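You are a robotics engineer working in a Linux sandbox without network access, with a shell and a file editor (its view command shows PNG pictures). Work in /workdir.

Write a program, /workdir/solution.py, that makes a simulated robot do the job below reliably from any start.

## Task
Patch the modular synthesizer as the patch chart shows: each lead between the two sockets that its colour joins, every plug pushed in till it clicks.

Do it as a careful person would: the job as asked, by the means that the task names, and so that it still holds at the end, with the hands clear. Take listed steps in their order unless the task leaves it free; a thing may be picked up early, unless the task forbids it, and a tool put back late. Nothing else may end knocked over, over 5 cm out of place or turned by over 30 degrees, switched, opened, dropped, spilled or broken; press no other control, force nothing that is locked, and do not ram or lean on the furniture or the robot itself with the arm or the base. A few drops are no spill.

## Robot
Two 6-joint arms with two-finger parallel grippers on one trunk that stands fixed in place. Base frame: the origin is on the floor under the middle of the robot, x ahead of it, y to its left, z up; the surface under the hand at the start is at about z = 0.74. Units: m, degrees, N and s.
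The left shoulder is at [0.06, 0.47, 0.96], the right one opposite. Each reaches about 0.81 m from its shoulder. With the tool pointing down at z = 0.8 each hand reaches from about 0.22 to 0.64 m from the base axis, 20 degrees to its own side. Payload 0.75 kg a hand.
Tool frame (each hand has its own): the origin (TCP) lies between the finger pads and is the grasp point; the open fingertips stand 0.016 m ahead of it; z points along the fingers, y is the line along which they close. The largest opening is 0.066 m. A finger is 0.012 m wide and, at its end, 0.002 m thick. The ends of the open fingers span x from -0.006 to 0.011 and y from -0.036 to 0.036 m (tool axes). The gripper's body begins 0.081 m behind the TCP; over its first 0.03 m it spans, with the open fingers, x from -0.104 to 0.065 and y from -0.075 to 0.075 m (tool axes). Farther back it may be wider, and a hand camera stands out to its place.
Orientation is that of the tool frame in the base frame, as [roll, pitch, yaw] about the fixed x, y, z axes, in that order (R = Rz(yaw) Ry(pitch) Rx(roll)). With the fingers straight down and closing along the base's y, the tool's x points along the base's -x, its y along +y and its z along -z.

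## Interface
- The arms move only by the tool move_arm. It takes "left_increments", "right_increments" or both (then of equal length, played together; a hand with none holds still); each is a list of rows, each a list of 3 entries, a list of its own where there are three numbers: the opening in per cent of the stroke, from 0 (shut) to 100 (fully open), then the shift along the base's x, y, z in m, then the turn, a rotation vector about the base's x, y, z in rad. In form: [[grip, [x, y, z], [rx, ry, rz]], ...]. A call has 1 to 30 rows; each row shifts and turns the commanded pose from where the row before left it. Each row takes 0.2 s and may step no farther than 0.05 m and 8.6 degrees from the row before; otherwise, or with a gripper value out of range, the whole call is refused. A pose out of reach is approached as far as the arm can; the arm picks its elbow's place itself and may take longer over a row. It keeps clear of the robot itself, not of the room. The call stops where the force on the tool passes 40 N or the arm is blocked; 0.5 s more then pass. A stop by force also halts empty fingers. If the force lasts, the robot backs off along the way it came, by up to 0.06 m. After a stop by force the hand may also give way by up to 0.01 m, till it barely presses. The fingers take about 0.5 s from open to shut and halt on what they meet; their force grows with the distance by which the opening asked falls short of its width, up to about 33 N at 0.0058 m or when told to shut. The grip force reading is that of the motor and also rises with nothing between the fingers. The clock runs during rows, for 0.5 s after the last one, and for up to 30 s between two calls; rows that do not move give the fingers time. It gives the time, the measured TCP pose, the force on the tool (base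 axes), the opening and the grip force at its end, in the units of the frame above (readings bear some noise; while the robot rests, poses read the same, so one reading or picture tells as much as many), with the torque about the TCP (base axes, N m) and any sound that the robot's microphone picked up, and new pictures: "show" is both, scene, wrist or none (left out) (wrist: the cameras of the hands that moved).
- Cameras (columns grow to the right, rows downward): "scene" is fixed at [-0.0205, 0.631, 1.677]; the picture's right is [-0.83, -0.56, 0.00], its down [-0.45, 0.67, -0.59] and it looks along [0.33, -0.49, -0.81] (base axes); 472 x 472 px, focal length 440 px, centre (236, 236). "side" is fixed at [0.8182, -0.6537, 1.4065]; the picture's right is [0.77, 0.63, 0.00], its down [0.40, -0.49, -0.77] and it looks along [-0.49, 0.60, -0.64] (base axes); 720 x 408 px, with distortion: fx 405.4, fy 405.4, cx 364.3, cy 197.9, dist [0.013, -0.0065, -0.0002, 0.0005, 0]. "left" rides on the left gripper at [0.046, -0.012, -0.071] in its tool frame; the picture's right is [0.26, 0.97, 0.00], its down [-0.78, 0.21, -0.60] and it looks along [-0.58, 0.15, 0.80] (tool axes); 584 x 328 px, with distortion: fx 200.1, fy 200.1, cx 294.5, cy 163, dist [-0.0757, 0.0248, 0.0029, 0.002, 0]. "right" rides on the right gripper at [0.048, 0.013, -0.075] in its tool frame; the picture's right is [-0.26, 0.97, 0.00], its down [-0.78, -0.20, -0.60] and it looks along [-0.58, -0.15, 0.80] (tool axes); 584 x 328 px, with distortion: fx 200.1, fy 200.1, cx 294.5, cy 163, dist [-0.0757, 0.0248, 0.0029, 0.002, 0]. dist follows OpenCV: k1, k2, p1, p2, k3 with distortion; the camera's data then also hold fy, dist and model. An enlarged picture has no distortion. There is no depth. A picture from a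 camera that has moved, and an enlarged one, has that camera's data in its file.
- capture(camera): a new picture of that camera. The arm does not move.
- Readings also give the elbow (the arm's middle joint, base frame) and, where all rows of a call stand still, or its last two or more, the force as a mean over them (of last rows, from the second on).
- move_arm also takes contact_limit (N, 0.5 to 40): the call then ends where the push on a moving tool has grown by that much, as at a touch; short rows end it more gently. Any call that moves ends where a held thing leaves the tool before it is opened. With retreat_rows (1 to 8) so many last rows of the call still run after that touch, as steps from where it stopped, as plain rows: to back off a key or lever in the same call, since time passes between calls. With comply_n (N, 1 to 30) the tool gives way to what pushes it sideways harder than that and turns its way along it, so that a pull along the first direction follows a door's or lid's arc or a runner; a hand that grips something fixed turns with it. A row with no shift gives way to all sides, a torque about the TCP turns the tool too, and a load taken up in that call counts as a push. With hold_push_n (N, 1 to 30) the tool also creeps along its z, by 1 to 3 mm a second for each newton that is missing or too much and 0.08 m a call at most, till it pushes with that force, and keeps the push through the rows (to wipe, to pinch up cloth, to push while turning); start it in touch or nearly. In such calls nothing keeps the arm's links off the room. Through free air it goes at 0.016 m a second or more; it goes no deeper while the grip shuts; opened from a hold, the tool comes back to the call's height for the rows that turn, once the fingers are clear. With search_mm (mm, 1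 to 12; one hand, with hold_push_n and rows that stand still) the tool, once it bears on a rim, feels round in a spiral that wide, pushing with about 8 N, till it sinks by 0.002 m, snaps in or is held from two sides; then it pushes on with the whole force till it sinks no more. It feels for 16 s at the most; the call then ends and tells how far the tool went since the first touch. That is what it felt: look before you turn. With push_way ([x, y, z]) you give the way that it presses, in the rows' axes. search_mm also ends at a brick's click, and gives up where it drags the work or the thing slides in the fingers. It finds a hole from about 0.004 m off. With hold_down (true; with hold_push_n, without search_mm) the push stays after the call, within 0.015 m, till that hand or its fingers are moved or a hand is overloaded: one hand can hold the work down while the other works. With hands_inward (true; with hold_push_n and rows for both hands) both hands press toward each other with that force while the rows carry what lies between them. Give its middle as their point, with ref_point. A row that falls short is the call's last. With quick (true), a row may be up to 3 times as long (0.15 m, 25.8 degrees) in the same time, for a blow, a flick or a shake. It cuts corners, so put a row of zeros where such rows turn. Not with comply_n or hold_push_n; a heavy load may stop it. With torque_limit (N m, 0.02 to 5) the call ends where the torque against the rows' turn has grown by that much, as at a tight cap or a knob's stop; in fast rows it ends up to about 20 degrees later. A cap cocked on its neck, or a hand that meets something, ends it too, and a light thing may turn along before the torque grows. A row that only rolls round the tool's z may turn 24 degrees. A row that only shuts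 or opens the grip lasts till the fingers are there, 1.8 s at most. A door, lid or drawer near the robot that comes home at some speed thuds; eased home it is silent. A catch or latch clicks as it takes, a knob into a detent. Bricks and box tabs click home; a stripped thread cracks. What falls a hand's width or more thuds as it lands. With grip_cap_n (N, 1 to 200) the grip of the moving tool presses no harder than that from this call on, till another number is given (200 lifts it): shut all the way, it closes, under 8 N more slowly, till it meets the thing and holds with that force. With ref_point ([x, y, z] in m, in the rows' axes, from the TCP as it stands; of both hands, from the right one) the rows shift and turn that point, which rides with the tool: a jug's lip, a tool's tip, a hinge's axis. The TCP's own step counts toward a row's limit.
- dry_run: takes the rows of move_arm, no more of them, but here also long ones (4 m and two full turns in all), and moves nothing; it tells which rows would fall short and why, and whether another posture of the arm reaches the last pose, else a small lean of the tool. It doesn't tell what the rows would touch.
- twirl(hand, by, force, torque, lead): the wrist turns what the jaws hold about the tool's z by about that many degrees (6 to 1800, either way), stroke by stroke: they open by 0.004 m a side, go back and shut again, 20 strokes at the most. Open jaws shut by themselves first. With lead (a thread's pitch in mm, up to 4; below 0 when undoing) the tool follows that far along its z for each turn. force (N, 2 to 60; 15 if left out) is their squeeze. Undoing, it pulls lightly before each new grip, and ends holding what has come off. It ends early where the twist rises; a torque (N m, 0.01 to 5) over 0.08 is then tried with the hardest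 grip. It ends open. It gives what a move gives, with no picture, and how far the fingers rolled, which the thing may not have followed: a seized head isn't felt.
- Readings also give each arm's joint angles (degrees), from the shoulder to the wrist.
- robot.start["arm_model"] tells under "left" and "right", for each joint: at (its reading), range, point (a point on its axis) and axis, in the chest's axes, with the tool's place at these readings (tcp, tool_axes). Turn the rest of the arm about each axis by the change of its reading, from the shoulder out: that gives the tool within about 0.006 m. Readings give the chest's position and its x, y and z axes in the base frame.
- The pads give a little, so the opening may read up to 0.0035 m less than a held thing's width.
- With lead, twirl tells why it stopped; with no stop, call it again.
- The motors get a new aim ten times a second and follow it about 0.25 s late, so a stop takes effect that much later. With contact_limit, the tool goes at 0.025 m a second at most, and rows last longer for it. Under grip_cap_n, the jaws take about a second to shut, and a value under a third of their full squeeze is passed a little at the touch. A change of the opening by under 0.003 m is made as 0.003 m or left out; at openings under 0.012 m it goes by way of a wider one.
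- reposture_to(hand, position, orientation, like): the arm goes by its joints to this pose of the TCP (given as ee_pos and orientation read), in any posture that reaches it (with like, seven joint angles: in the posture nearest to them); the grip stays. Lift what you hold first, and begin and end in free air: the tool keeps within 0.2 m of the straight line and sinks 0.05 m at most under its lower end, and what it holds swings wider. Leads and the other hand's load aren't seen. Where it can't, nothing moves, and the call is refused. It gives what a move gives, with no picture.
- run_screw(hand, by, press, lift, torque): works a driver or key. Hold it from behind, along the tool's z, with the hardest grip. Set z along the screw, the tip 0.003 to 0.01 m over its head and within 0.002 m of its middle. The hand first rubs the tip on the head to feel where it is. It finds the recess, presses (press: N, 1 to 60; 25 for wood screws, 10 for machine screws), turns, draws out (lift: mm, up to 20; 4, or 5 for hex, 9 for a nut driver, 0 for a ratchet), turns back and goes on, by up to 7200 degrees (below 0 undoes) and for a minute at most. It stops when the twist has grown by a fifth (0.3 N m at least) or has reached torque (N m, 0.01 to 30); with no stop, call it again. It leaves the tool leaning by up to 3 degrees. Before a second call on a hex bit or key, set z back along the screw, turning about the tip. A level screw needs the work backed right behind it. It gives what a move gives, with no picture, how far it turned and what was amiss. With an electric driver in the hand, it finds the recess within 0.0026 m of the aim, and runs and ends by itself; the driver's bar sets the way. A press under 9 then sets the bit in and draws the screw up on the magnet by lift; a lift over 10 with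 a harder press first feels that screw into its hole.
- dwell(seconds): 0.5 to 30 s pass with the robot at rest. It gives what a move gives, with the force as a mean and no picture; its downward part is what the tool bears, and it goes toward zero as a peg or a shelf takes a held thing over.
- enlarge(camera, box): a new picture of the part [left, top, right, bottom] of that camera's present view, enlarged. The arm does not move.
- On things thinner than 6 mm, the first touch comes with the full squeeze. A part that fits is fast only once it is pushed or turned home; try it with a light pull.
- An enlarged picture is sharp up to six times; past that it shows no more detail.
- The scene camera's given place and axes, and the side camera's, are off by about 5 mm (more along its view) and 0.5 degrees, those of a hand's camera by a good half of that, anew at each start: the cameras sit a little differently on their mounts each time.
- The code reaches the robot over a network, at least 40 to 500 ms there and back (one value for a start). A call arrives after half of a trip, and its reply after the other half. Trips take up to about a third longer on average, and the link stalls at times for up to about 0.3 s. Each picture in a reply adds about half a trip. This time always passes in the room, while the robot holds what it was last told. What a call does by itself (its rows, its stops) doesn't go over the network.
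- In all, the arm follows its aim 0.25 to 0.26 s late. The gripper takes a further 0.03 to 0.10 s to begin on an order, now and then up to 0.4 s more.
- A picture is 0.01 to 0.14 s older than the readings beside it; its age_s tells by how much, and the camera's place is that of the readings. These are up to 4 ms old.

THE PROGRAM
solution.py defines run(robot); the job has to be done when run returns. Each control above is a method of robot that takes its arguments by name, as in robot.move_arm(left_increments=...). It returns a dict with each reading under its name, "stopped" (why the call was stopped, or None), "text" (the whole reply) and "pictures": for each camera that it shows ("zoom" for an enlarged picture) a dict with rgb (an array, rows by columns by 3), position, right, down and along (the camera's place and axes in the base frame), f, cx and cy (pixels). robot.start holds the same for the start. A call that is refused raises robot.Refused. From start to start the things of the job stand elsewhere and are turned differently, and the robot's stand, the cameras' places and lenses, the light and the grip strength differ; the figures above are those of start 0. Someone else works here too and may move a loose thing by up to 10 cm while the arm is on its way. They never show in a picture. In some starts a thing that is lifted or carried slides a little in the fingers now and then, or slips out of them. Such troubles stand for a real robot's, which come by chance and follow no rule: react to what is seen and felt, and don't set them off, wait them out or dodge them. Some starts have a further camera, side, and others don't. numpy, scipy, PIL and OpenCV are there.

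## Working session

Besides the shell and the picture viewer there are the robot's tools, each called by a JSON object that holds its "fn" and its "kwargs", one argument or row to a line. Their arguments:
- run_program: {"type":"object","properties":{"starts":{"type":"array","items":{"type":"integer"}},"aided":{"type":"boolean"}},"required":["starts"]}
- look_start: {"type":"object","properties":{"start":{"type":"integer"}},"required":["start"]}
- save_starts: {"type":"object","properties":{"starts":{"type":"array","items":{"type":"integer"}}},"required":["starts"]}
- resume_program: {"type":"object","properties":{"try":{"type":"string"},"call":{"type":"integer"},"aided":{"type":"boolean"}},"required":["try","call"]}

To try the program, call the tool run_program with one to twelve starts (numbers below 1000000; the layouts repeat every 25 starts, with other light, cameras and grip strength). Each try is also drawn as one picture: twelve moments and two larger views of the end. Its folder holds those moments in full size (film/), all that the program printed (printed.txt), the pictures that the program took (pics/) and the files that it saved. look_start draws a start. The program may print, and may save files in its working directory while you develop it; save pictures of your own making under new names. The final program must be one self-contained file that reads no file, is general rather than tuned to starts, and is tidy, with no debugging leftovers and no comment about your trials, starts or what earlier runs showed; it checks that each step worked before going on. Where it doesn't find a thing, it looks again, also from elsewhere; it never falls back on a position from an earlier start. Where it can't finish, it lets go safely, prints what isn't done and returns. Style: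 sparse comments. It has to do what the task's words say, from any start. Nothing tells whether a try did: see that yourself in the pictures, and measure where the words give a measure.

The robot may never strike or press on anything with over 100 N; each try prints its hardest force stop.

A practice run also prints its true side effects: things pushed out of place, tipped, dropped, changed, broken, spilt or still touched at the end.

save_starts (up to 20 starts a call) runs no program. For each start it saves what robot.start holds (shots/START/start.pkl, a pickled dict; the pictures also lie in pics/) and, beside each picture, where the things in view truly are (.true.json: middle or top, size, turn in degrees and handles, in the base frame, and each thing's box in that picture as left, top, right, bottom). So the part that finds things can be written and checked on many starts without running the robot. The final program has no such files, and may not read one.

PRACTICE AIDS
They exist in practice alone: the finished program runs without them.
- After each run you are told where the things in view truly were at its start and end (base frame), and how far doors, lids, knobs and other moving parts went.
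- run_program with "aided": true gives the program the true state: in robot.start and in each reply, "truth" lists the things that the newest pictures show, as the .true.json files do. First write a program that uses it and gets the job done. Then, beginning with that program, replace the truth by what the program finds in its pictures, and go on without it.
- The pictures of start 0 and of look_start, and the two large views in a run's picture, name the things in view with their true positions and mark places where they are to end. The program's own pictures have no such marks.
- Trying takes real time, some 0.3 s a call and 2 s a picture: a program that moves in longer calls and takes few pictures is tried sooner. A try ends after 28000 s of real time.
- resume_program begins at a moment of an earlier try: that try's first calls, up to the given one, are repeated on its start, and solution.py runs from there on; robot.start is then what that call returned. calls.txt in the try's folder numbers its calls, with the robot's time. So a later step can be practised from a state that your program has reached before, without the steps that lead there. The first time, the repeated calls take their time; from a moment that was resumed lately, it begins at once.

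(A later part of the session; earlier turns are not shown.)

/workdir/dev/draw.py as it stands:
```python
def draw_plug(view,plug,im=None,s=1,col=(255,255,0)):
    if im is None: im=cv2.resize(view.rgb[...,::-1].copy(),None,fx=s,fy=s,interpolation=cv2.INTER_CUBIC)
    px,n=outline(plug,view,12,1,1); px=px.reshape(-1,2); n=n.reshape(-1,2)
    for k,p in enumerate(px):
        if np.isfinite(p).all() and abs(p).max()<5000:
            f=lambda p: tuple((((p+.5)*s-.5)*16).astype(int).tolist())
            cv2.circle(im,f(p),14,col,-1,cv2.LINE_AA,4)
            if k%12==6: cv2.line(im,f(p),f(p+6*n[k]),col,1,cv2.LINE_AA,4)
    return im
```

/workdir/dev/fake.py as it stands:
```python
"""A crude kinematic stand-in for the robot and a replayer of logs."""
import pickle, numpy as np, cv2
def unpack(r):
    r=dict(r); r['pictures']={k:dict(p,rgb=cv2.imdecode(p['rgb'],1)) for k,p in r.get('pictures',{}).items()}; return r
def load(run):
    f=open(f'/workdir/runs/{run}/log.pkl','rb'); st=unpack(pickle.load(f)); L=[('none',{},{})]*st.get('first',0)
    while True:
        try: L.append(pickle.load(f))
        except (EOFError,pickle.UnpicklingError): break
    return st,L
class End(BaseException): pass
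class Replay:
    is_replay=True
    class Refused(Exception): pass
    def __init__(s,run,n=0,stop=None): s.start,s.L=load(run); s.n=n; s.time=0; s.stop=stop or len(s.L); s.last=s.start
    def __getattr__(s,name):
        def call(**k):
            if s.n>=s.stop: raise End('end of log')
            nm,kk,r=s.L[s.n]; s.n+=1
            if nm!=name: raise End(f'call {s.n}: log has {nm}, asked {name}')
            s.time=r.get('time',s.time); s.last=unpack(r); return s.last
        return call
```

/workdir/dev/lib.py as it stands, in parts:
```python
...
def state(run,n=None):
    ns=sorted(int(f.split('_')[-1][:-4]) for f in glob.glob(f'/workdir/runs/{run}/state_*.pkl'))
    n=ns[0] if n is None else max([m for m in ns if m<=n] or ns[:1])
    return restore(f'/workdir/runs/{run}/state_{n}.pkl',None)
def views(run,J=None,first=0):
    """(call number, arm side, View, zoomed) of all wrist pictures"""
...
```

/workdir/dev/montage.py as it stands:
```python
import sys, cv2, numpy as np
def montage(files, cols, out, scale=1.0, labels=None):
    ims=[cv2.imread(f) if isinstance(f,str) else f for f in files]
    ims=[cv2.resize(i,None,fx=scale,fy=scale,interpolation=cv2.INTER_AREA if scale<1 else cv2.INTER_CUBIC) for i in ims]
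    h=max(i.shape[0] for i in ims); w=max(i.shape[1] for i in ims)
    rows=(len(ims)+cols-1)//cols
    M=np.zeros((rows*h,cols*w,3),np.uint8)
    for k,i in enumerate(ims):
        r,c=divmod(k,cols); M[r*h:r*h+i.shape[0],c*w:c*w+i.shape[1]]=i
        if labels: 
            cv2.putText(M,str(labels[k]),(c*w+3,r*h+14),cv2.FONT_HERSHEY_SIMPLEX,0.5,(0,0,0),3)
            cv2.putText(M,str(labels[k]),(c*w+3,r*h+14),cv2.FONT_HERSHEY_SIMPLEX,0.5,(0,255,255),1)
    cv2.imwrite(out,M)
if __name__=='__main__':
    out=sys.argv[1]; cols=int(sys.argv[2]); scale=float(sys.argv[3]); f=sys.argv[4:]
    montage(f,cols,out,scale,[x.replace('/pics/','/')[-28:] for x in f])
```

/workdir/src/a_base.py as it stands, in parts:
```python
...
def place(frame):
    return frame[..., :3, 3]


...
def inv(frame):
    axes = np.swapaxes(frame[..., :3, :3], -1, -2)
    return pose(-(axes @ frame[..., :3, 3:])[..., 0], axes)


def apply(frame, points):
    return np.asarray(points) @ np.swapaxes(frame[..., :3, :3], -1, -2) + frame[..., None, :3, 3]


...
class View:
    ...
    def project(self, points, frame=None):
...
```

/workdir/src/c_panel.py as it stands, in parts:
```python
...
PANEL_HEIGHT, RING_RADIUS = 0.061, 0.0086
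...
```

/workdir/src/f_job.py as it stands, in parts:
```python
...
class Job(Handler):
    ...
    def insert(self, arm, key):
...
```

View /workdir/view/m31.png

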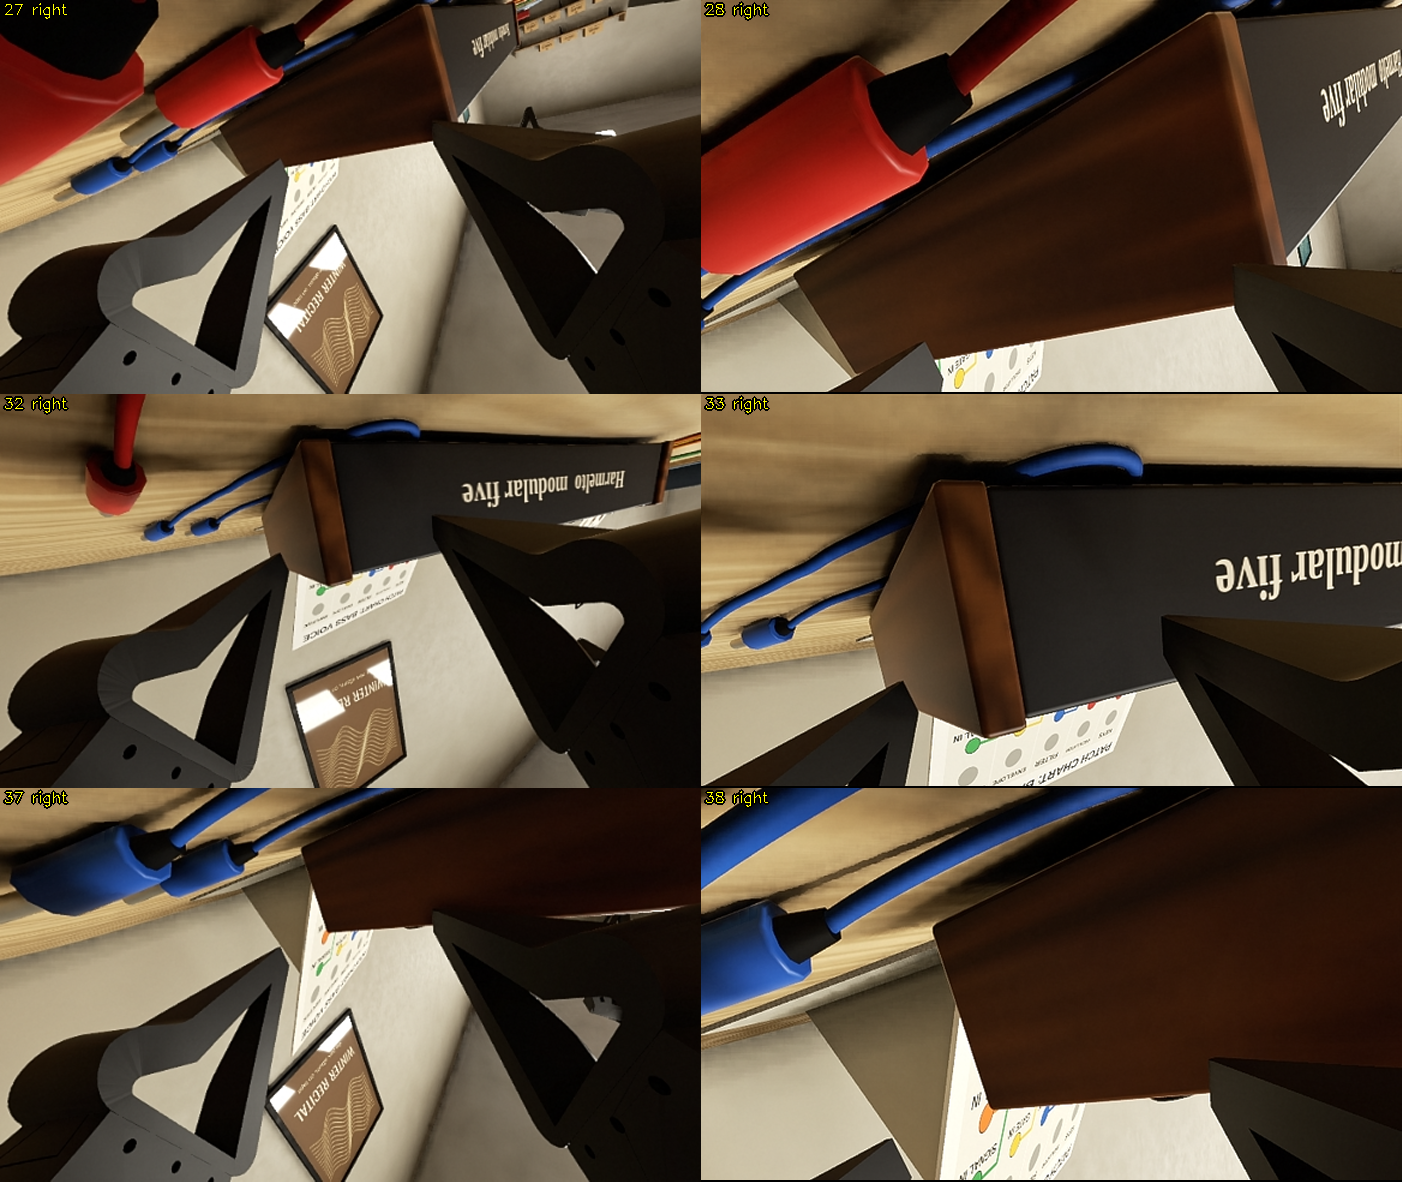

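View /workdir/view/m1.png

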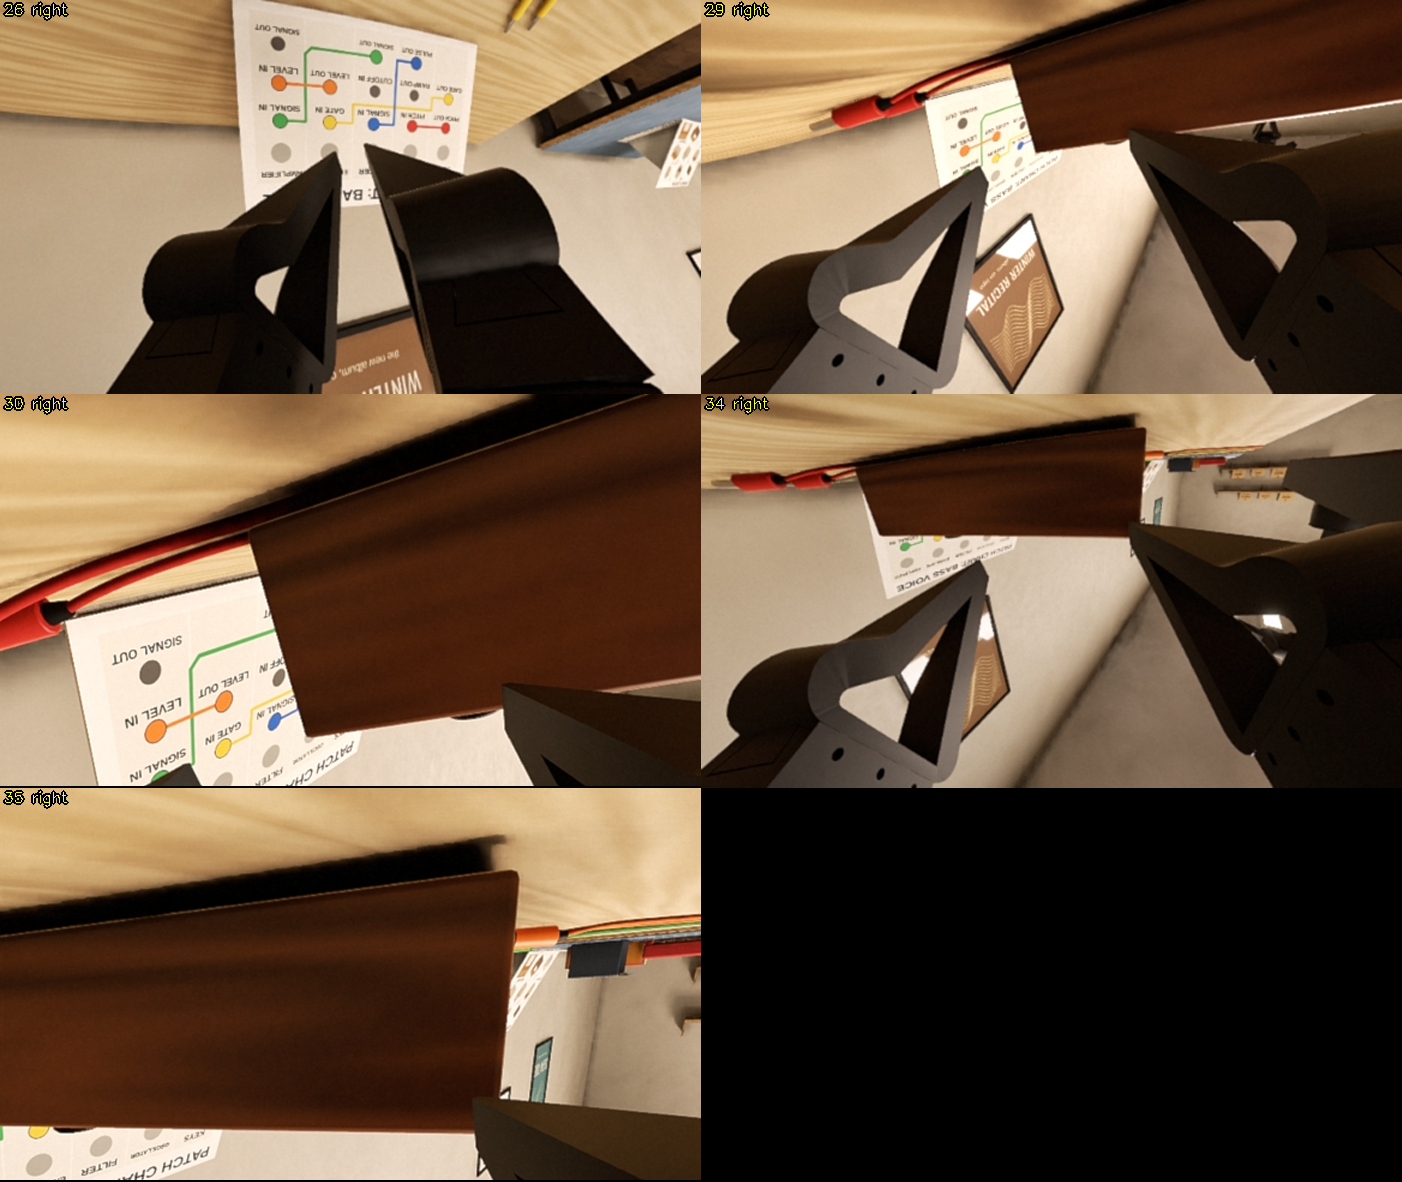

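```bash
cd /workdir; cat dev/u1.py; python3 - <<'E'
import json,glob
for s in (0,4,5,6,7,3):
    f=glob.glob(f'shots/{s}/pics/*scene.true.json')
    t=json.load(open(f[0]))
    print(s,[x for x in t if 'synth' in json.dumps(x)][:1] if isinstance(t,list) else list(t.items())[:3])
E
```

```text
from lay import *
for s in range(25):
    J,P,_=layout(s); T=things(s); line=''
    for (name,c),t in T.items():
        if name.endswith('lead'):
            col=name.split()[0]
            if len(P.get(col,[]))<2: continue
            b=np.mean([boot(p) for p in P[col]],0); m=np.array(c); d=unit((m-b)*[1,1,0]); side=np.cross(Z,d)
            pts=np.array([b+d*t+side*w for t in np.linspace(0,0.2,21) for w in(-0.022,0.022)])
            dist=J.case_distance(pts)
            if dist.min()<0.012:
                loc=apply(inv(J.panel),np.array([b,b+0.2*d]))[:,:2]
                line+=f' {col}: depth {-dist.min()*1000:.0f} boots {(loc[0]*1000).round()} bend {(loc[1]*1000).round()} size {t.get("size")}'
    if line: print(s,line)
0 [('time_s', 0.0), ('things', [{'name': 'red synthesizer lead', 'centre': [0.341, -0.21, 0.743], 'corners': [[0.248, -0.214, 0.742], [0.448, -0.245, 0.747], [0.454, -0.201, 0.747], [0.247, -0.186, 0.742]], 'top_z': 0.747, 'box': [259, 150, 323, 191]}, {'name': 'red synthesizer plug', 'centre': [0.489, -0.205, 0.747], 'size': [0.015, 0.015, 0.076], 'yaw': 83.0, 'tilt': 90, 'foot_top_z': [0.74, 0.755], 'box': [239, 146, 260, 159]}, {'name': 'red synthesizer plug', 'centre': [0.484, -0.249, 0.747], 'size': [0.015, 0.015, 0.076], 'yaw': 83.0, 'tilt': 90, 'foot_top_z': [0.74, 0.755]}, {'name': 'yellow synthesizer lead', 'centre': [0.291, 0.439, 0.743], 'corners': [[0.196, 0.441, 0.742], [0.396, 0.395, 0.747], [0.404, 0.439, 0.747], [0.201, 0.475, 0.742]], 'top_z':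 0.747, 'box': [128, 322, 203, 401]}, {'name': 'yellow synthesizer plug', 'centre': [0.44, 0.432, 0.747], 'size': [0.015, 0.015, 0.076], 'yaw': 79.0, 'tilt': 90, 'foot_top_z': [0.74, 0.755], 'box': [108, 313, 129, 337]}, {'name': 'yellow synthesizer plug', 'centre': [0.431, 0.389, 0.747], 'size': [0.015, 0.015, 0.076], 'yaw': 79.0, 'tilt': 90, 'foot_top_z': [0.74, 0.755], 'box': [123, 301, 145, 323]}, {'name': 'blue synthesizer lead', 'centre': [0.431, -0.393, 0.743], 'corners': [[0.34, -0.423, 0.742], [0.352, -0.452, 0.742], [0.539, -0.358, 0.747], [0.517, -0.32, 0.747]], 'top_z': 0.747, 'box': [266, 119, 329, 133]}, {'name': 'blue synthesizer plug', 'centre': [0.549, -0.302, 0.747], 'size': [0.015, 0.015, 0.076], 'yaw': 119.0, 'tilt': 90, 'foot_top_z': [0.74, 0.755]}, {'name': 'blue synthesizer plug', 'centre': [0.57, -0.341, 0.747], 'size': [0.015, 0.015, 0.076], 'yaw': 119.0, 'tilt': 90, 'foot_top_z': [0.74, 0.755]}, {'name': 'green synthesizer lead', 'centre': [0.381, 0.549, 0.743], 'corners': [[0.284, 0.56, 0.742], [0.483, 0.5, 0.747], [0.494, 0.543, 0.747], [0.294, 0.588, 0.742]], 'top_z': 0.747, 'box': [65, 339, 134, 424]}, {'name': 'green synthesizer plug', 'centre': [0.529, 0.534, 0.747], 'size': [0.015, 0.015, 0.076], 'yaw': 76.0, 'tilt': 90, 'foot_top_z': [0.74, 0.755], 'box': [49, 328, 67, 352]}, {'name': 'green synthesizer plug', 'centre': [0.518, 0.491, 0.747], 'size': [0.015, 0.015, 0.076], 'yaw': 76.0, 'tilt': 90, 'foot_top_z': [0.74, 0.755], 'box': [66, 316, 85, 340]}, {'name': 'orange synthesizer lead', 'centre': [0.414, 0.32, 0.743], 'corners': [[0.319, 0.33, 0.742], [0.514, 0.268, 0.747], [0.526, 0.311, 0.747], [0.327, 0.364, 0.742]], 'top_z': 0.747, 'box': [125, 259, 184, 328]}, {'name': 'orange synthesizer plug', 'centre': [0.561, 0.301, 0.747], 'size':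 [0.015, 0.015, 0.076], 'yaw': 74.0, 'tilt': 90, 'foot_top_z': [0.74, 0.755], 'box': [112, 253, 127, 270]}, {'name': 'orange synthesizer plug', 'centre': [0.549, 0.259, 0.747], 'size': [0.015, 0.015, 0.076], 'yaw': 74.0, 'tilt': 90, 'foot_top_z': [0.74, 0.755], 'box': [130, 247, 141, 260]}, {'name': 'modular amplifier knob', 'centre': [0.481, -0.109, 0.807], 'handles': [[0.481, -0.109, 0.81]], 'moves': 'turns', 'axis': [0.0, 0.0, -1.0], 'pivot': [0.481, -0.109, 0.8], 'now': -0.0, 'shut_open': [-135.0, 135.0], 'box': [230, 154, 238, 162]}])]
4 [('time_s', 0.0), ('things', [{'name': 'red synthesizer lead', 'centre': [0.423, -0.407, 0.743], 'corners': [[0.326, -0.412, 0.742], [0.335, -0.439, 0.742], [0.536, -0.407, 0.747], [0.527, -0.364, 0.747]], 'top_z': 0.747, 'box': [157, 315, 245, 350]}, {'name': 'red synthesizer plug', 'centre': [0.563, -0.357, 0.747], 'size': [0.015, 0.015, 0.076], 'yaw': 101.0, 'tilt': 90, 'foot_top_z': [0.74, 0.755], 'box': [245, 330, 278, 340]}, {'name': 'red synthesizer plug', 'centre': [0.571, -0.401, 0.747], 'size': [0.015, 0.015, 0.076], 'yaw': 101.0, 'tilt': 90, 'foot_top_z': [0.74, 0.755], 'box': [241, 347, 274, 358]}, {'name': 'yellow synthesizer lead', 'centre': [0.438, 0.31, 0.743], 'corners': [[0.345, 0.328, 0.747], [0.533, 0.251, 0.747], [0.55, 0.293, 0.747], [0.356, 0.361, 0.743]], 'top_z': 0.747, 'box': [279, 139, 335, 173]}, {'name': 'yellow synthesizer plug', 'centre': [0.584, 0.279, 0.747], 'size': [0.015, 0.015, 0.076], 'yaw': 68.0, 'tilt': 90, 'foot_top_z': [0.739, 0.756], 'box': [334, 165, 354, 178]}, {'name': 'yellow synthesizer plug', 'centre': [0.567, 0.239, 0.747], 'size': [0.015, 0.015, 0.076], 'yaw': 71.0, 'tilt': 90, 'foot_top_z': [0.739, 0.756], 'box': [326, 171, 346, 184]}, {'name': 'blue synthesizer lead', 'centre': [0.457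, -0.542, 0.743], 'corners': [[0.361, -0.553, 0.742], [0.367, -0.584, 0.742], [0.569, -0.531, 0.747], [0.557, -0.489, 0.747]], 'top_z': 0.747, 'box': [134, 373, 234, 408]}, {'name': 'blue synthesizer plug', 'centre': [0.591, -0.478, 0.747], 'size': [0.015, 0.015, 0.076], 'yaw': 107.0, 'tilt': 90, 'foot_top_z': [0.74, 0.755], 'box': [234, 383, 270, 393]}, {'name': 'blue synthesizer plug', 'centre': [0.604, -0.52, 0.747], 'size': [0.015, 0.015, 0.076], 'yaw': 107.0, 'tilt': 90, 'foot_top_z': [0.74, 0.755], 'box': [231, 404, 268, 414]}, {'name': 'green synthesizer lead', 'centre': [0.374, 0.301, 0.744], 'corners': [[0.282, 0.276, 0.742], [0.292, 0.248, 0.742], [0.485, 0.323, 0.747], [0.467, 0.363, 0.748]], 'top_z': 0.748, 'box': [255, 145, 318, 157]}, {'name': 'green synthesizer plug', 'centre': [0.502, 0.373, 0.748], 'size': [0.015, 0.015, 0.076], 'yaw': 106.0, 'tilt': 89, 'foot_top_z': [0.738, 0.757], 'box': [317, 145, 340, 150]}, {'name': 'green synthesizer plug', 'centre': [0.52, 0.334, 0.747], 'size': [0.015, 0.015, 0.076], 'yaw': 108.0, 'tilt': 90, 'foot_top_z': [0.74, 0.755], 'box': [318, 153, 342, 159]}, {'name': 'orange synthesizer lead', 'centre': [0.494, 0.094, 0.743], 'corners': [[0.4, 0.108, 0.742], [0.597, 0.04, 0.747], [0.603, 0.084, 0.747], [0.41, 0.142, 0.742]], 'top_z': 0.747, 'box': [279, 183, 332, 224]}, {'name': 'orange synthesizer plug', 'centre': [0.639, 0.079, 0.747], 'size': [0.015, 0.015, 0.076], 'yaw': 82.0, 'tilt': 90, 'foot_top_z': [0.74, 0.755], 'box': [332, 213, 357, 225]}, {'name': 'orange synthesizer plug', 'centre': [0.633, 0.035, 0.747], 'size': [0.015, 0.015, 0.076], 'yaw': 82.0, 'tilt': 90, 'foot_top_z': [0.74, 0.755], 'box': [326, 222, 351, 235]}, {'name': 'modular amplifier knob', 'centre': [0.495, -0.227, 0.807], 'handles': [[0.495, -0.227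, 0.81]], 'moves': 'turns', 'axis': [0.0, 0.0, -1.0], 'pivot': [0.495, -0.227, 0.8], 'now': -0.0, 'shut_open': [-135.0, 135.0], 'box': [253, 264, 262, 273]}])]
5 [('time_s', 0.0), ('things', [{'name': 'red synthesizer lead', 'centre': [0.441, -0.269, 0.743], 'corners': [[0.348, -0.279, 0.742], [0.55, -0.297, 0.747], [0.553, -0.253, 0.747], [0.346, -0.25, 0.742]], 'top_z': 0.747, 'box': [118, 159, 191, 191]}, {'name': 'red synthesizer plug', 'centre': [0.589, -0.255, 0.747], 'size': [0.015, 0.015, 0.076], 'yaw': 87.0, 'tilt': 90, 'foot_top_z': [0.74, 0.755], 'box': [97, 189, 124, 200]}, {'name': 'red synthesizer plug', 'centre': [0.586, -0.3, 0.747], 'size': [0.015, 0.015, 0.076], 'yaw': 87.0, 'tilt': 90, 'foot_top_z': [0.74, 0.755], 'box': [92, 179, 118, 190]}, {'name': 'yellow synthesizer lead', 'centre': [0.534, 0.315, 0.743], 'corners': [[0.438, 0.318, 0.742], [0.649, 0.282, 0.747], [0.632, 0.323, 0.747], [0.443, 0.349, 0.742]], 'top_z': 0.747, 'box': [190, 320, 286, 362]}, {'name': 'yellow synthesizer plug', 'centre': [0.666, 0.337, 0.747], 'size': [0.015, 0.015, 0.076], 'yaw': 112.0, 'tilt': 90, 'foot_top_z': [0.74, 0.755], 'box': [183, 361, 207, 389]}, {'name': 'yellow synthesizer plug', 'centre': [0.682, 0.296, 0.747], 'size': [0.015, 0.015, 0.076], 'yaw': 112.0, 'tilt': 90, 'foot_top_z': [0.74, 0.755], 'box': [166, 351, 191, 378]}, {'name': 'blue synthesizer lead', 'centre': [0.511, -0.397, 0.743], 'corners': [[0.416, -0.385, 0.742], [0.415, -0.417, 0.742], [0.623, -0.413, 0.747], [0.621, -0.369, 0.747]], 'top_z': 0.747, 'box': [77, 141, 147, 175]}, {'name': 'blue synthesizer plug', 'centre': [0.657, -0.367, 0.747], 'size': [0.015, 0.015, 0.076], 'yaw': 93.0, 'tilt': 90, 'foot_top_z': [0.74, 0.755], 'box': [58, 174, 84, 187]}, {'name': 'blue synthesizer plug', 'centre':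 [0.659, -0.411, 0.747], 'size': [0.015, 0.015, 0.076], 'yaw': 93.0, 'tilt': 90, 'foot_top_z': [0.74, 0.755], 'box': [52, 165, 77, 178]}, {'name': 'green synthesizer lead', 'centre': [0.398, 0.481, 0.743], 'corners': [[0.303, 0.489, 0.742], [0.307, 0.457, 0.742], [0.511, 0.468, 0.747], [0.507, 0.512, 0.747]], 'top_z': 0.747, 'box': [292, 338, 375, 403]}, {'name': 'green synthesizer plug', 'centre': [0.543, 0.515, 0.747], 'size': [0.015, 0.015, 0.076], 'yaw': 95.0, 'tilt': 90, 'foot_top_z': [0.74, 0.755], 'box': [277, 401, 307, 425]}, {'name': 'green synthesizer plug', 'centre': [0.546, 0.471, 0.747], 'size': [0.015, 0.015, 0.076], 'yaw': 95.0, 'tilt': 90, 'foot_top_z': [0.74, 0.755], 'box': [263, 385, 293, 408]}, {'name': 'orange synthesizer lead', 'centre': [0.442, 0.187, 0.743], 'corners': [[0.353, 0.148, 0.742], [0.374, 0.121, 0.742], [0.546, 0.231, 0.747], [0.521, 0.268, 0.747]], 'top_z': 0.747, 'box': [218, 253, 269, 320]}, {'name': 'orange synthesizer plug', 'centre': [0.551, 0.288, 0.747], 'size': [0.015, 0.015, 0.076], 'yaw': 124.0, 'tilt': 90, 'foot_top_z': [0.74, 0.755], 'box': [221, 319, 237, 347]}, {'name': 'orange synthesizer plug', 'centre': [0.576, 0.252, 0.747], 'size': [0.015, 0.015, 0.076], 'yaw': 124.0, 'tilt': 90, 'foot_top_z': [0.74, 0.755], 'box': [203, 313, 219, 340]}, {'name': 'modular synthesizer', 'centre': [0.504, -0.012, 0.771], 'size': [0.354, 0.216, 0.062], 'yaw': -77.0, 'tilt': 0, 'foot_top_z': [0.74, 0.802], 'box': [102, 170, 262, 304]}])]
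6 [('time_s', 0.0), ('things', [{'name': 'red synthesizer lead', 'centre': [0.3, -0.117, 0.743], 'corners': [[0.208, -0.098, 0.742], [0.396, -0.177, 0.747], [0.411, -0.135, 0.747], [0.215, -0.071, 0.742]], 'top_z': 0.747, 'box': [271, 191, 331, 219]}, {'name': 'red synthesizer plug', 'centre': [0.445, -0.148, 0.747], 'size': [0.015, 0.015, 0.076], 'yaw': 69.0, 'tilt': 90, 'foot_top_z': [0.74, 0.755]}, {'name': 'red synthesizer plug', 'centre': [0.429, -0.189, 0.747], 'size': [0.015, 0.015, 0.076], 'yaw': 69.0, 'tilt': 90, 'foot_top_z': [0.74, 0.755]}, {'name': 'yellow synthesizer lead', 'centre': [0.401, 0.402, 0.743], 'corners': [[0.306, 0.383, 0.742], [0.32, 0.352, 0.742], [0.512, 0.422, 0.747], [0.495, 0.463, 0.747]], 'top_z': 0.747, 'box': [181, 302, 264, 319]}, {'name': 'yellow synthesizer plug', 'centre': [0.529, 0.477, 0.747], 'size': [0.015, 0.015, 0.076], 'yaw': 112.0, 'tilt': 90, 'foot_top_z': [0.74, 0.755], 'box': [151, 315, 182, 322]}, {'name': 'yellow synthesizer plug', 'centre': [0.546, 0.436, 0.747], 'size': [0.015, 0.015, 0.076], 'yaw': 112.0, 'tilt': 90, 'foot_top_z': [0.74, 0.755], 'box': [151, 303, 181, 310]}, {'name': 'blue synthesizer lead', 'centre': [0.481, -0.075, 0.743], 'corners': [[0.387, -0.043, 0.742], [0.569, -0.146, 0.747], [0.589, -0.107, 0.747], [0.405, -0.016, 0.742]], 'top_z': 0.747}, {'name': 'blue synthesizer plug', 'centre': [0.621, -0.124, 0.747], 'size': [0.015, 0.015, 0.076], 'yaw': 63.0, 'tilt': 90, 'foot_top_z': [0.74, 0.755]}, {'name': 'blue synthesizer plug', 'centre': [0.601, -0.163, 0.747], 'size': [0.015, 0.015, 0.076], 'yaw': 63.0, 'tilt': 90, 'foot_top_z': [0.74, 0.755], 'box': [206, 179, 223, 188]}, {'name': 'green synthesizer lead', 'centre': [0.406, 0.649, 0.743], 'corners': [[0.311, 0.669, 0.742], [0.503, 0.591, 0.747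], [0.518, 0.633, 0.747], [0.323, 0.697, 0.742]], 'top_z': 0.747, 'box': [147, 354, 229, 408]}, {'name': 'green synthesizer plug', 'centre': [0.552, 0.621, 0.747], 'size': [0.015, 0.015, 0.076], 'yaw': 70.0, 'tilt': 90, 'foot_top_z': [0.74, 0.755], 'box': [123, 351, 148, 367]}, {'name': 'green synthesizer plug', 'centre': [0.537, 0.579, 0.747], 'size': [0.015, 0.015, 0.076], 'yaw': 70.0, 'tilt': 90, 'foot_top_z': [0.74, 0.755], 'box': [136, 340, 161, 355]}, {'name': 'orange synthesizer lead', 'centre': [0.3, 0.361, 0.744], 'corners': [[0.205, 0.355, 0.742], [0.408, 0.328, 0.747], [0.413, 0.371, 0.748], [0.207, 0.39, 0.742]], 'top_z': 0.748, 'box': [223, 289, 304, 323]}, {'name': 'orange synthesizer plug', 'centre': [0.449, 0.368, 0.748], 'size': [0.015, 0.015, 0.076], 'yaw': 86.0, 'tilt': 89, 'foot_top_z': [0.739, 0.756], 'box': [197, 293, 224, 302]}, {'name': 'orange synthesizer plug', 'centre': [0.444, 0.324, 0.747], 'size': [0.015, 0.015, 0.076], 'yaw': 84.0, 'tilt': 90, 'foot_top_z': [0.74, 0.755], 'box': [204, 282, 230, 292]}, {'name': 'modular synthesizer', 'centre': [0.482, 0.107, 0.771], 'size': [0.354, 0.216, 0.062], 'yaw': -84.0, 'tilt': 0, 'foot_top_z': [0.74, 0.802], 'box': [174, 186, 266, 280]}])]
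7 [('time_s', 0.0), ('things', [{'name': 'red synthesizer lead', 'centre': [0.56, -0.203, 0.743], 'corners': [[0.47, -0.175, 0.742], [0.648, -0.273, 0.747], [0.668, -0.234, 0.747], [0.48, -0.148, 0.742]], 'top_z': 0.747, 'box': [295, 294, 338, 322]}, {'name': 'red synthesizer plug', 'centre': [0.7, -0.25, 0.747], 'size': [0.015, 0.015, 0.076], 'yaw': 63.0, 'tilt': 90, 'foot_top_z': [0.74, 0.755], 'box': [337, 302, 370, 313]}, {'name': 'red synthesizer plug', 'centre': [0.68, -0.29, 0.747], 'size': [0.015, 0.015, 0.076], 'yaw': 63.0, 'tilt': 90, 'foot_top_z': [0.74, 0.755], 'box': [335, 319, 369, 330]}, {'name': 'yellow synthesizer lead', 'centre': [0.54, 0.215, 0.745], 'corners': [[0.459, 0.199, 0.743], [0.491, 0.147, 0.742], [0.643, 0.247, 0.747], [0.624, 0.287, 0.747]], 'top_z': 0.755, 'box': [224, 153, 273, 187]}, {'name': 'yellow synthesizer plug', 'centre': [0.657, 0.302, 0.747], 'size': [0.015, 0.015, 0.076], 'yaw': 114.0, 'tilt': 90, 'foot_top_z': [0.74, 0.755], 'box': [264, 143, 283, 155]}, {'name': 'yellow synthesizer plug', 'centre': [0.675, 0.261, 0.747], 'size': [0.015, 0.015, 0.076], 'yaw': 114.0, 'tilt': 90, 'foot_top_z': [0.74, 0.755], 'box': [273, 151, 293, 163]}, {'name': 'blue synthesizer lead', 'centre': [0.319, -0.336, 0.742], 'corners': [[0.228, -0.297, 0.741], [0.401, -0.413, 0.747], [0.424, -0.376, 0.747], [0.247, -0.272, 0.742]], 'top_z': 0.747, 'box': [155, 358, 252, 409]}, {'name': 'blue synthesizer plug', 'centre': [0.455, -0.395, 0.747], 'size': [0.015, 0.015, 0.076], 'yaw': 59.0, 'tilt': 90, 'foot_top_z': [0.739, 0.756], 'box': [252, 386, 287, 401]}, {'name': 'blue synthesizer plug', 'centre': [0.432, -0.432, 0.747], 'size': [0.015, 0.015, 0.076], 'yaw': 59.0, 'tilt': 90, 'foot_top_z': [0.739, 0.756], 'box': [245, 406, 281, 422]}, {'name': 'green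 synthesizer lead', 'centre': [0.372, 0.435, 0.743], 'corners': [[0.275, 0.434, 0.742], [0.48, 0.399, 0.747], [0.485, 0.442, 0.747], [0.281, 0.464, 0.742]], 'top_z': 0.747, 'box': [142, 126, 209, 143]}, {'name': 'green synthesizer plug', 'centre': [0.521, 0.438, 0.747], 'size': [0.015, 0.015, 0.076], 'yaw': 83.0, 'tilt': 90, 'foot_top_z': [0.74, 0.755], 'box': [209, 123, 232, 129]}, {'name': 'green synthesizer plug', 'centre': [0.515, 0.394, 0.747], 'size': [0.015, 0.015, 0.076], 'yaw': 83.0, 'tilt': 90, 'foot_top_z': [0.74, 0.755], 'box': [209, 133, 234, 138]}, {'name': 'orange synthesizer lead', 'centre': [0.345, 0.312, 0.743], 'corners': [[0.261, 0.356, 0.742], [0.419, 0.226, 0.747], [0.446, 0.261, 0.747], [0.281, 0.385, 0.742]], 'top_z': 0.747, 'box': [141, 150, 207, 180]}, {'name': 'orange synthesizer plug', 'centre': [0.474, 0.239, 0.747], 'size': [0.015, 0.015, 0.076], 'yaw': 52.0, 'tilt': 90, 'foot_top_z': [0.74, 0.755]}, {'name': 'orange synthesizer plug', 'centre': [0.447, 0.204, 0.747], 'size': [0.015, 0.015, 0.076], 'yaw': 52.0, 'tilt': 90, 'foot_top_z': [0.74, 0.755]}, {'name': 'modular synthesizer', 'centre': [0.498, -0.048, 0.771], 'size': [0.354, 0.216, 0.062], 'yaw': -105.0, 'tilt': 0, 'foot_top_z': [0.74, 0.802], 'box': [201, 187, 298, 319]}])]
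3 [('time_s', 0.0), ('things', [{'name': 'red synthesizer lead', 'centre': [0.338, -0.286, 0.743], 'corners': [[0.244, -0.275, 0.742], [0.438, -0.337, 0.747], [0.45, -0.295, 0.747], [0.249, -0.247, 0.742]], 'top_z': 0.747, 'box': [265, 171, 309, 192]}, {'name': 'red synthesizer plug', 'centre': [0.485, -0.305, 0.747], 'size': [0.015, 0.015, 0.076], 'yaw': 74.0, 'tilt': 90, 'foot_top_z': [0.74, 0.755]}, {'name': 'red synthesizer plug', 'centre': [0.473, -0.347, 0.747], 'size': [0.015, 0.015, 0.076], 'yaw': 74.0, 'tilt': 90, 'foot_top_z': [0.74, 0.755], 'box': [201, 150, 229, 160]}, {'name': 'yellow synthesizer lead', 'centre': [0.313, 0.334, 0.744], 'corners': [[0.219, 0.32, 0.744], [0.423, 0.308, 0.747], [0.425, 0.352, 0.747], [0.218, 0.355, 0.742]], 'top_z': 0.747, 'box': [152, 382, 294, 438]}, {'name': 'yellow synthesizer plug', 'centre': [0.461, 0.35, 0.747], 'size': [0.015, 0.015, 0.076], 'yaw': 88.0, 'tilt': 90, 'foot_top_z': [0.739, 0.756], 'box': [104, 396, 153, 411]}, {'name': 'yellow synthesizer plug', 'centre': [0.459, 0.306, 0.747], 'size': [0.015, 0.015, 0.076], 'yaw': 88.0, 'tilt': 90, 'foot_top_z': [0.739, 0.756], 'box': [115, 373, 162, 387]}, {'name': 'blue synthesizer lead', 'centre': [0.303, -0.461, 0.743], 'corners': [[0.208, -0.45, 0.742], [0.207, -0.482, 0.742], [0.415, -0.475, 0.747], [0.412, -0.431, 0.747]], 'top_z': 0.747, 'box': [248, 130, 331, 147]}, {'name': 'blue synthesizer plug', 'centre': [0.448, -0.428, 0.747], 'size': [0.015, 0.015, 0.076], 'yaw': 94.0, 'tilt': 90, 'foot_top_z': [0.74, 0.755], 'box': [216, 137, 228, 140]}, {'name': 'blue synthesizer plug', 'centre': [0.451, -0.472, 0.747], 'size': [0.015, 0.015, 0.076], 'yaw': 94.0, 'tilt': 90, 'foot_top_z': [0.74, 0.755], 'box': [219, 128, 237, 133]}, {'name': 'green synthesizer lead', 'centre':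 [0.407, 0.313, 0.743], 'corners': [[0.312, 0.324, 0.742], [0.312, 0.294, 0.742], [0.519, 0.298, 0.747], [0.516, 0.342, 0.747]], 'top_z': 0.747, 'box': [96, 368, 235, 410]}, {'name': 'green synthesizer plug', 'centre': [0.552, 0.344, 0.747], 'size': [0.015, 0.015, 0.076], 'yaw': 94.0, 'tilt': 90, 'foot_top_z': [0.74, 0.755], 'box': [49, 385, 97, 396]}, {'name': 'green synthesizer plug', 'centre': [0.555, 0.3, 0.747], 'size': [0.015, 0.015, 0.076], 'yaw': 94.0, 'tilt': 90, 'foot_top_z': [0.74, 0.755], 'box': [59, 362, 105, 373]}, {'name': 'orange synthesizer lead', 'centre': [0.34, 0.23, 0.743], 'corners': [[0.247, 0.248, 0.742], [0.436, 0.171, 0.747], [0.451, 0.212, 0.747], [0.257, 0.281, 0.742]], 'top_z': 0.747, 'box': [160, 316, 279, 389]}, {'name': 'orange synthesizer plug', 'centre': [0.485, 0.199, 0.747], 'size': [0.015, 0.015, 0.076], 'yaw': 69.0, 'tilt': 90, 'foot_top_z': [0.74, 0.755], 'box': [125, 315, 161, 335]}, {'name': 'orange synthesizer plug', 'centre': [0.47, 0.158, 0.747], 'size': [0.015, 0.015, 0.076], 'yaw': 69.0, 'tilt': 90, 'foot_top_z': [0.74, 0.755], 'box': [140, 299, 176, 318]}, {'name': 'modular filter knob', 'centre': [0.486, -0.067, 0.807], 'handles': [[0.486, -0.067, 0.81]], 'moves': 'turns', 'axis': [0.0, 0.0, -1.0], 'pivot': [0.486, -0.067, 0.8], 'now': -0.0, 'shut_open': [-135.0, 135.0], 'box': [174, 199, 184, 210]}])]
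```

```bash
cd /workdir; cat dev/lib.py; cat runs/017_start31/notes.txt | grep -v miss | tail; cat runs/017_start31/printed.txt | tail -30 | cut -c1-400
```

```text
"""from lib import *: all of src plus the harness, for offline work"""
import glob,sys,os,pickle
sys.path.insert(0,'/workdir/dev')
exec(''.join(open(f).read() for f in sorted(glob.glob('/workdir/src/[a-z]_*.py'))).replace('def run(robot):','def real_run(robot):'))
exec(open('/workdir/dev/harness.py').read())
exec(open('/workdir/dev/draw.py').read())
from fake import load,unpack,Replay,End
from montage import montage
def note(*a):
    if os.environ.get('ECHO'): print(*[('%.2f' % x) if isinstance(x, float) else str(x) for x in a])
def state(run,n=None):
    ns=sorted(int(f.split('_')[-1][:-4]) for f in glob.glob(f'/workdir/runs/{run}/state_*.pkl'))
    n=ns[0] if n is None else max([m for m in ns if m<=n] or ns[:1])
    return restore(f'/workdir/runs/{run}/state_{n}.pkl',None)
def views(run,J=None,first=0):
    """(call number, arm side, View, zoomed) of all wrist pictures"""
    st,L=load(run); J=J or state(run); cast={}
    for i,(n,k,r) in enumerate(L,1):
        if 'left_ee_pos' in r:
            for a in J.arms: a.read(r)
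        for c in('left','right'):
            if c in r.get('pictures',{}) and c not in cast: cast[c]=colour_cast(unpack(r)['pictures'][c]['rgb'])
        if i<first: continue
        for c,p in unpack(r)['pictures'].items():
            side=k['camera'] if c=='zoom' else c
            if side in('left','right'):
                a=getattr(J,side); yield i,side,View(p,a.tool@a.mount,getattr(a,'cast',0) or cast.get(side,0)),c=='zoom'
def true_plug(t):
    d=np.array([np.sin(t['yaw']*DEG),-np.cos(t['yaw']*DEG),0]); 
    return d
[24 93s] chart contrast -0.4287215
[25 96s] chart [0.71 0.21 0.74] {'red': [(0, 0), (1, 0)], 'orange': [(3, 1), (4, 1)], 'yellow': [(0, 1), (3, 0)], 'green': [(2, 2), (4, 0)], 'blue': [(1, 2), (2, 0)]}
[25 96s] checkpoint
[25 96s] low view [1.11 0.17 0.14 0.13] 1.11
[29 107s] low view [ 0.6   0.39 -0.08  0.11] 1.79
[34 122s] low view [1.05 0.18 0.02 0.13] 1.09
```

```bash
cd /workdir; python3 - <<'E'
import sys; sys.path.insert(0,'dev')
from lib import *
ims=[]
for run,sel in (('017_start31',(28,33,38)),('017_start32',(30,35))):
    J=state(run)
    for i,side,v,z in views(run,J,26):
        if i in sel:
            im=(255*(v.rgb/255.)**0.45).astype(np.uint8)[...,::-1].copy()
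            im=cv2.resize(im,None,fx=1.3,fy=1.3)
            # grid of marks on the table under the case
            for x in (-0.108,-0.09,-0.07,0.07,0.09,0.108):
                for y in (-0.177,-0.16,-0.14):
                    u=v.project(apply(J.panel,[[x,y,-PANEL_HEIGHT]]))[0]*1.3
                    if np.isfinite(u).all() and abs(u).max()<3000: cv2.circle(im,tuple(u.astype(int)),2,(0,255,0) if abs(x)==0.09 and y==-0.16 else (255,255,255),-1)
            ims.append(im[::-1,::-1].copy()); print(i,apply(inv(J.panel),place(v.pose)[None])[0]*1000)
montage(ims,2,'view/m1.png',1.0,[str(i) for i in range(5)])
E
```

```text
28 [-143.83 -284.18  -36.85]
33 [-196.08 -203.21  -18.28]
38 [ -16.01 -286.35  -33.07]
30 [  46.43 -308.69  -37.39]
35 [-105.52 -318.32  -37.72]
```

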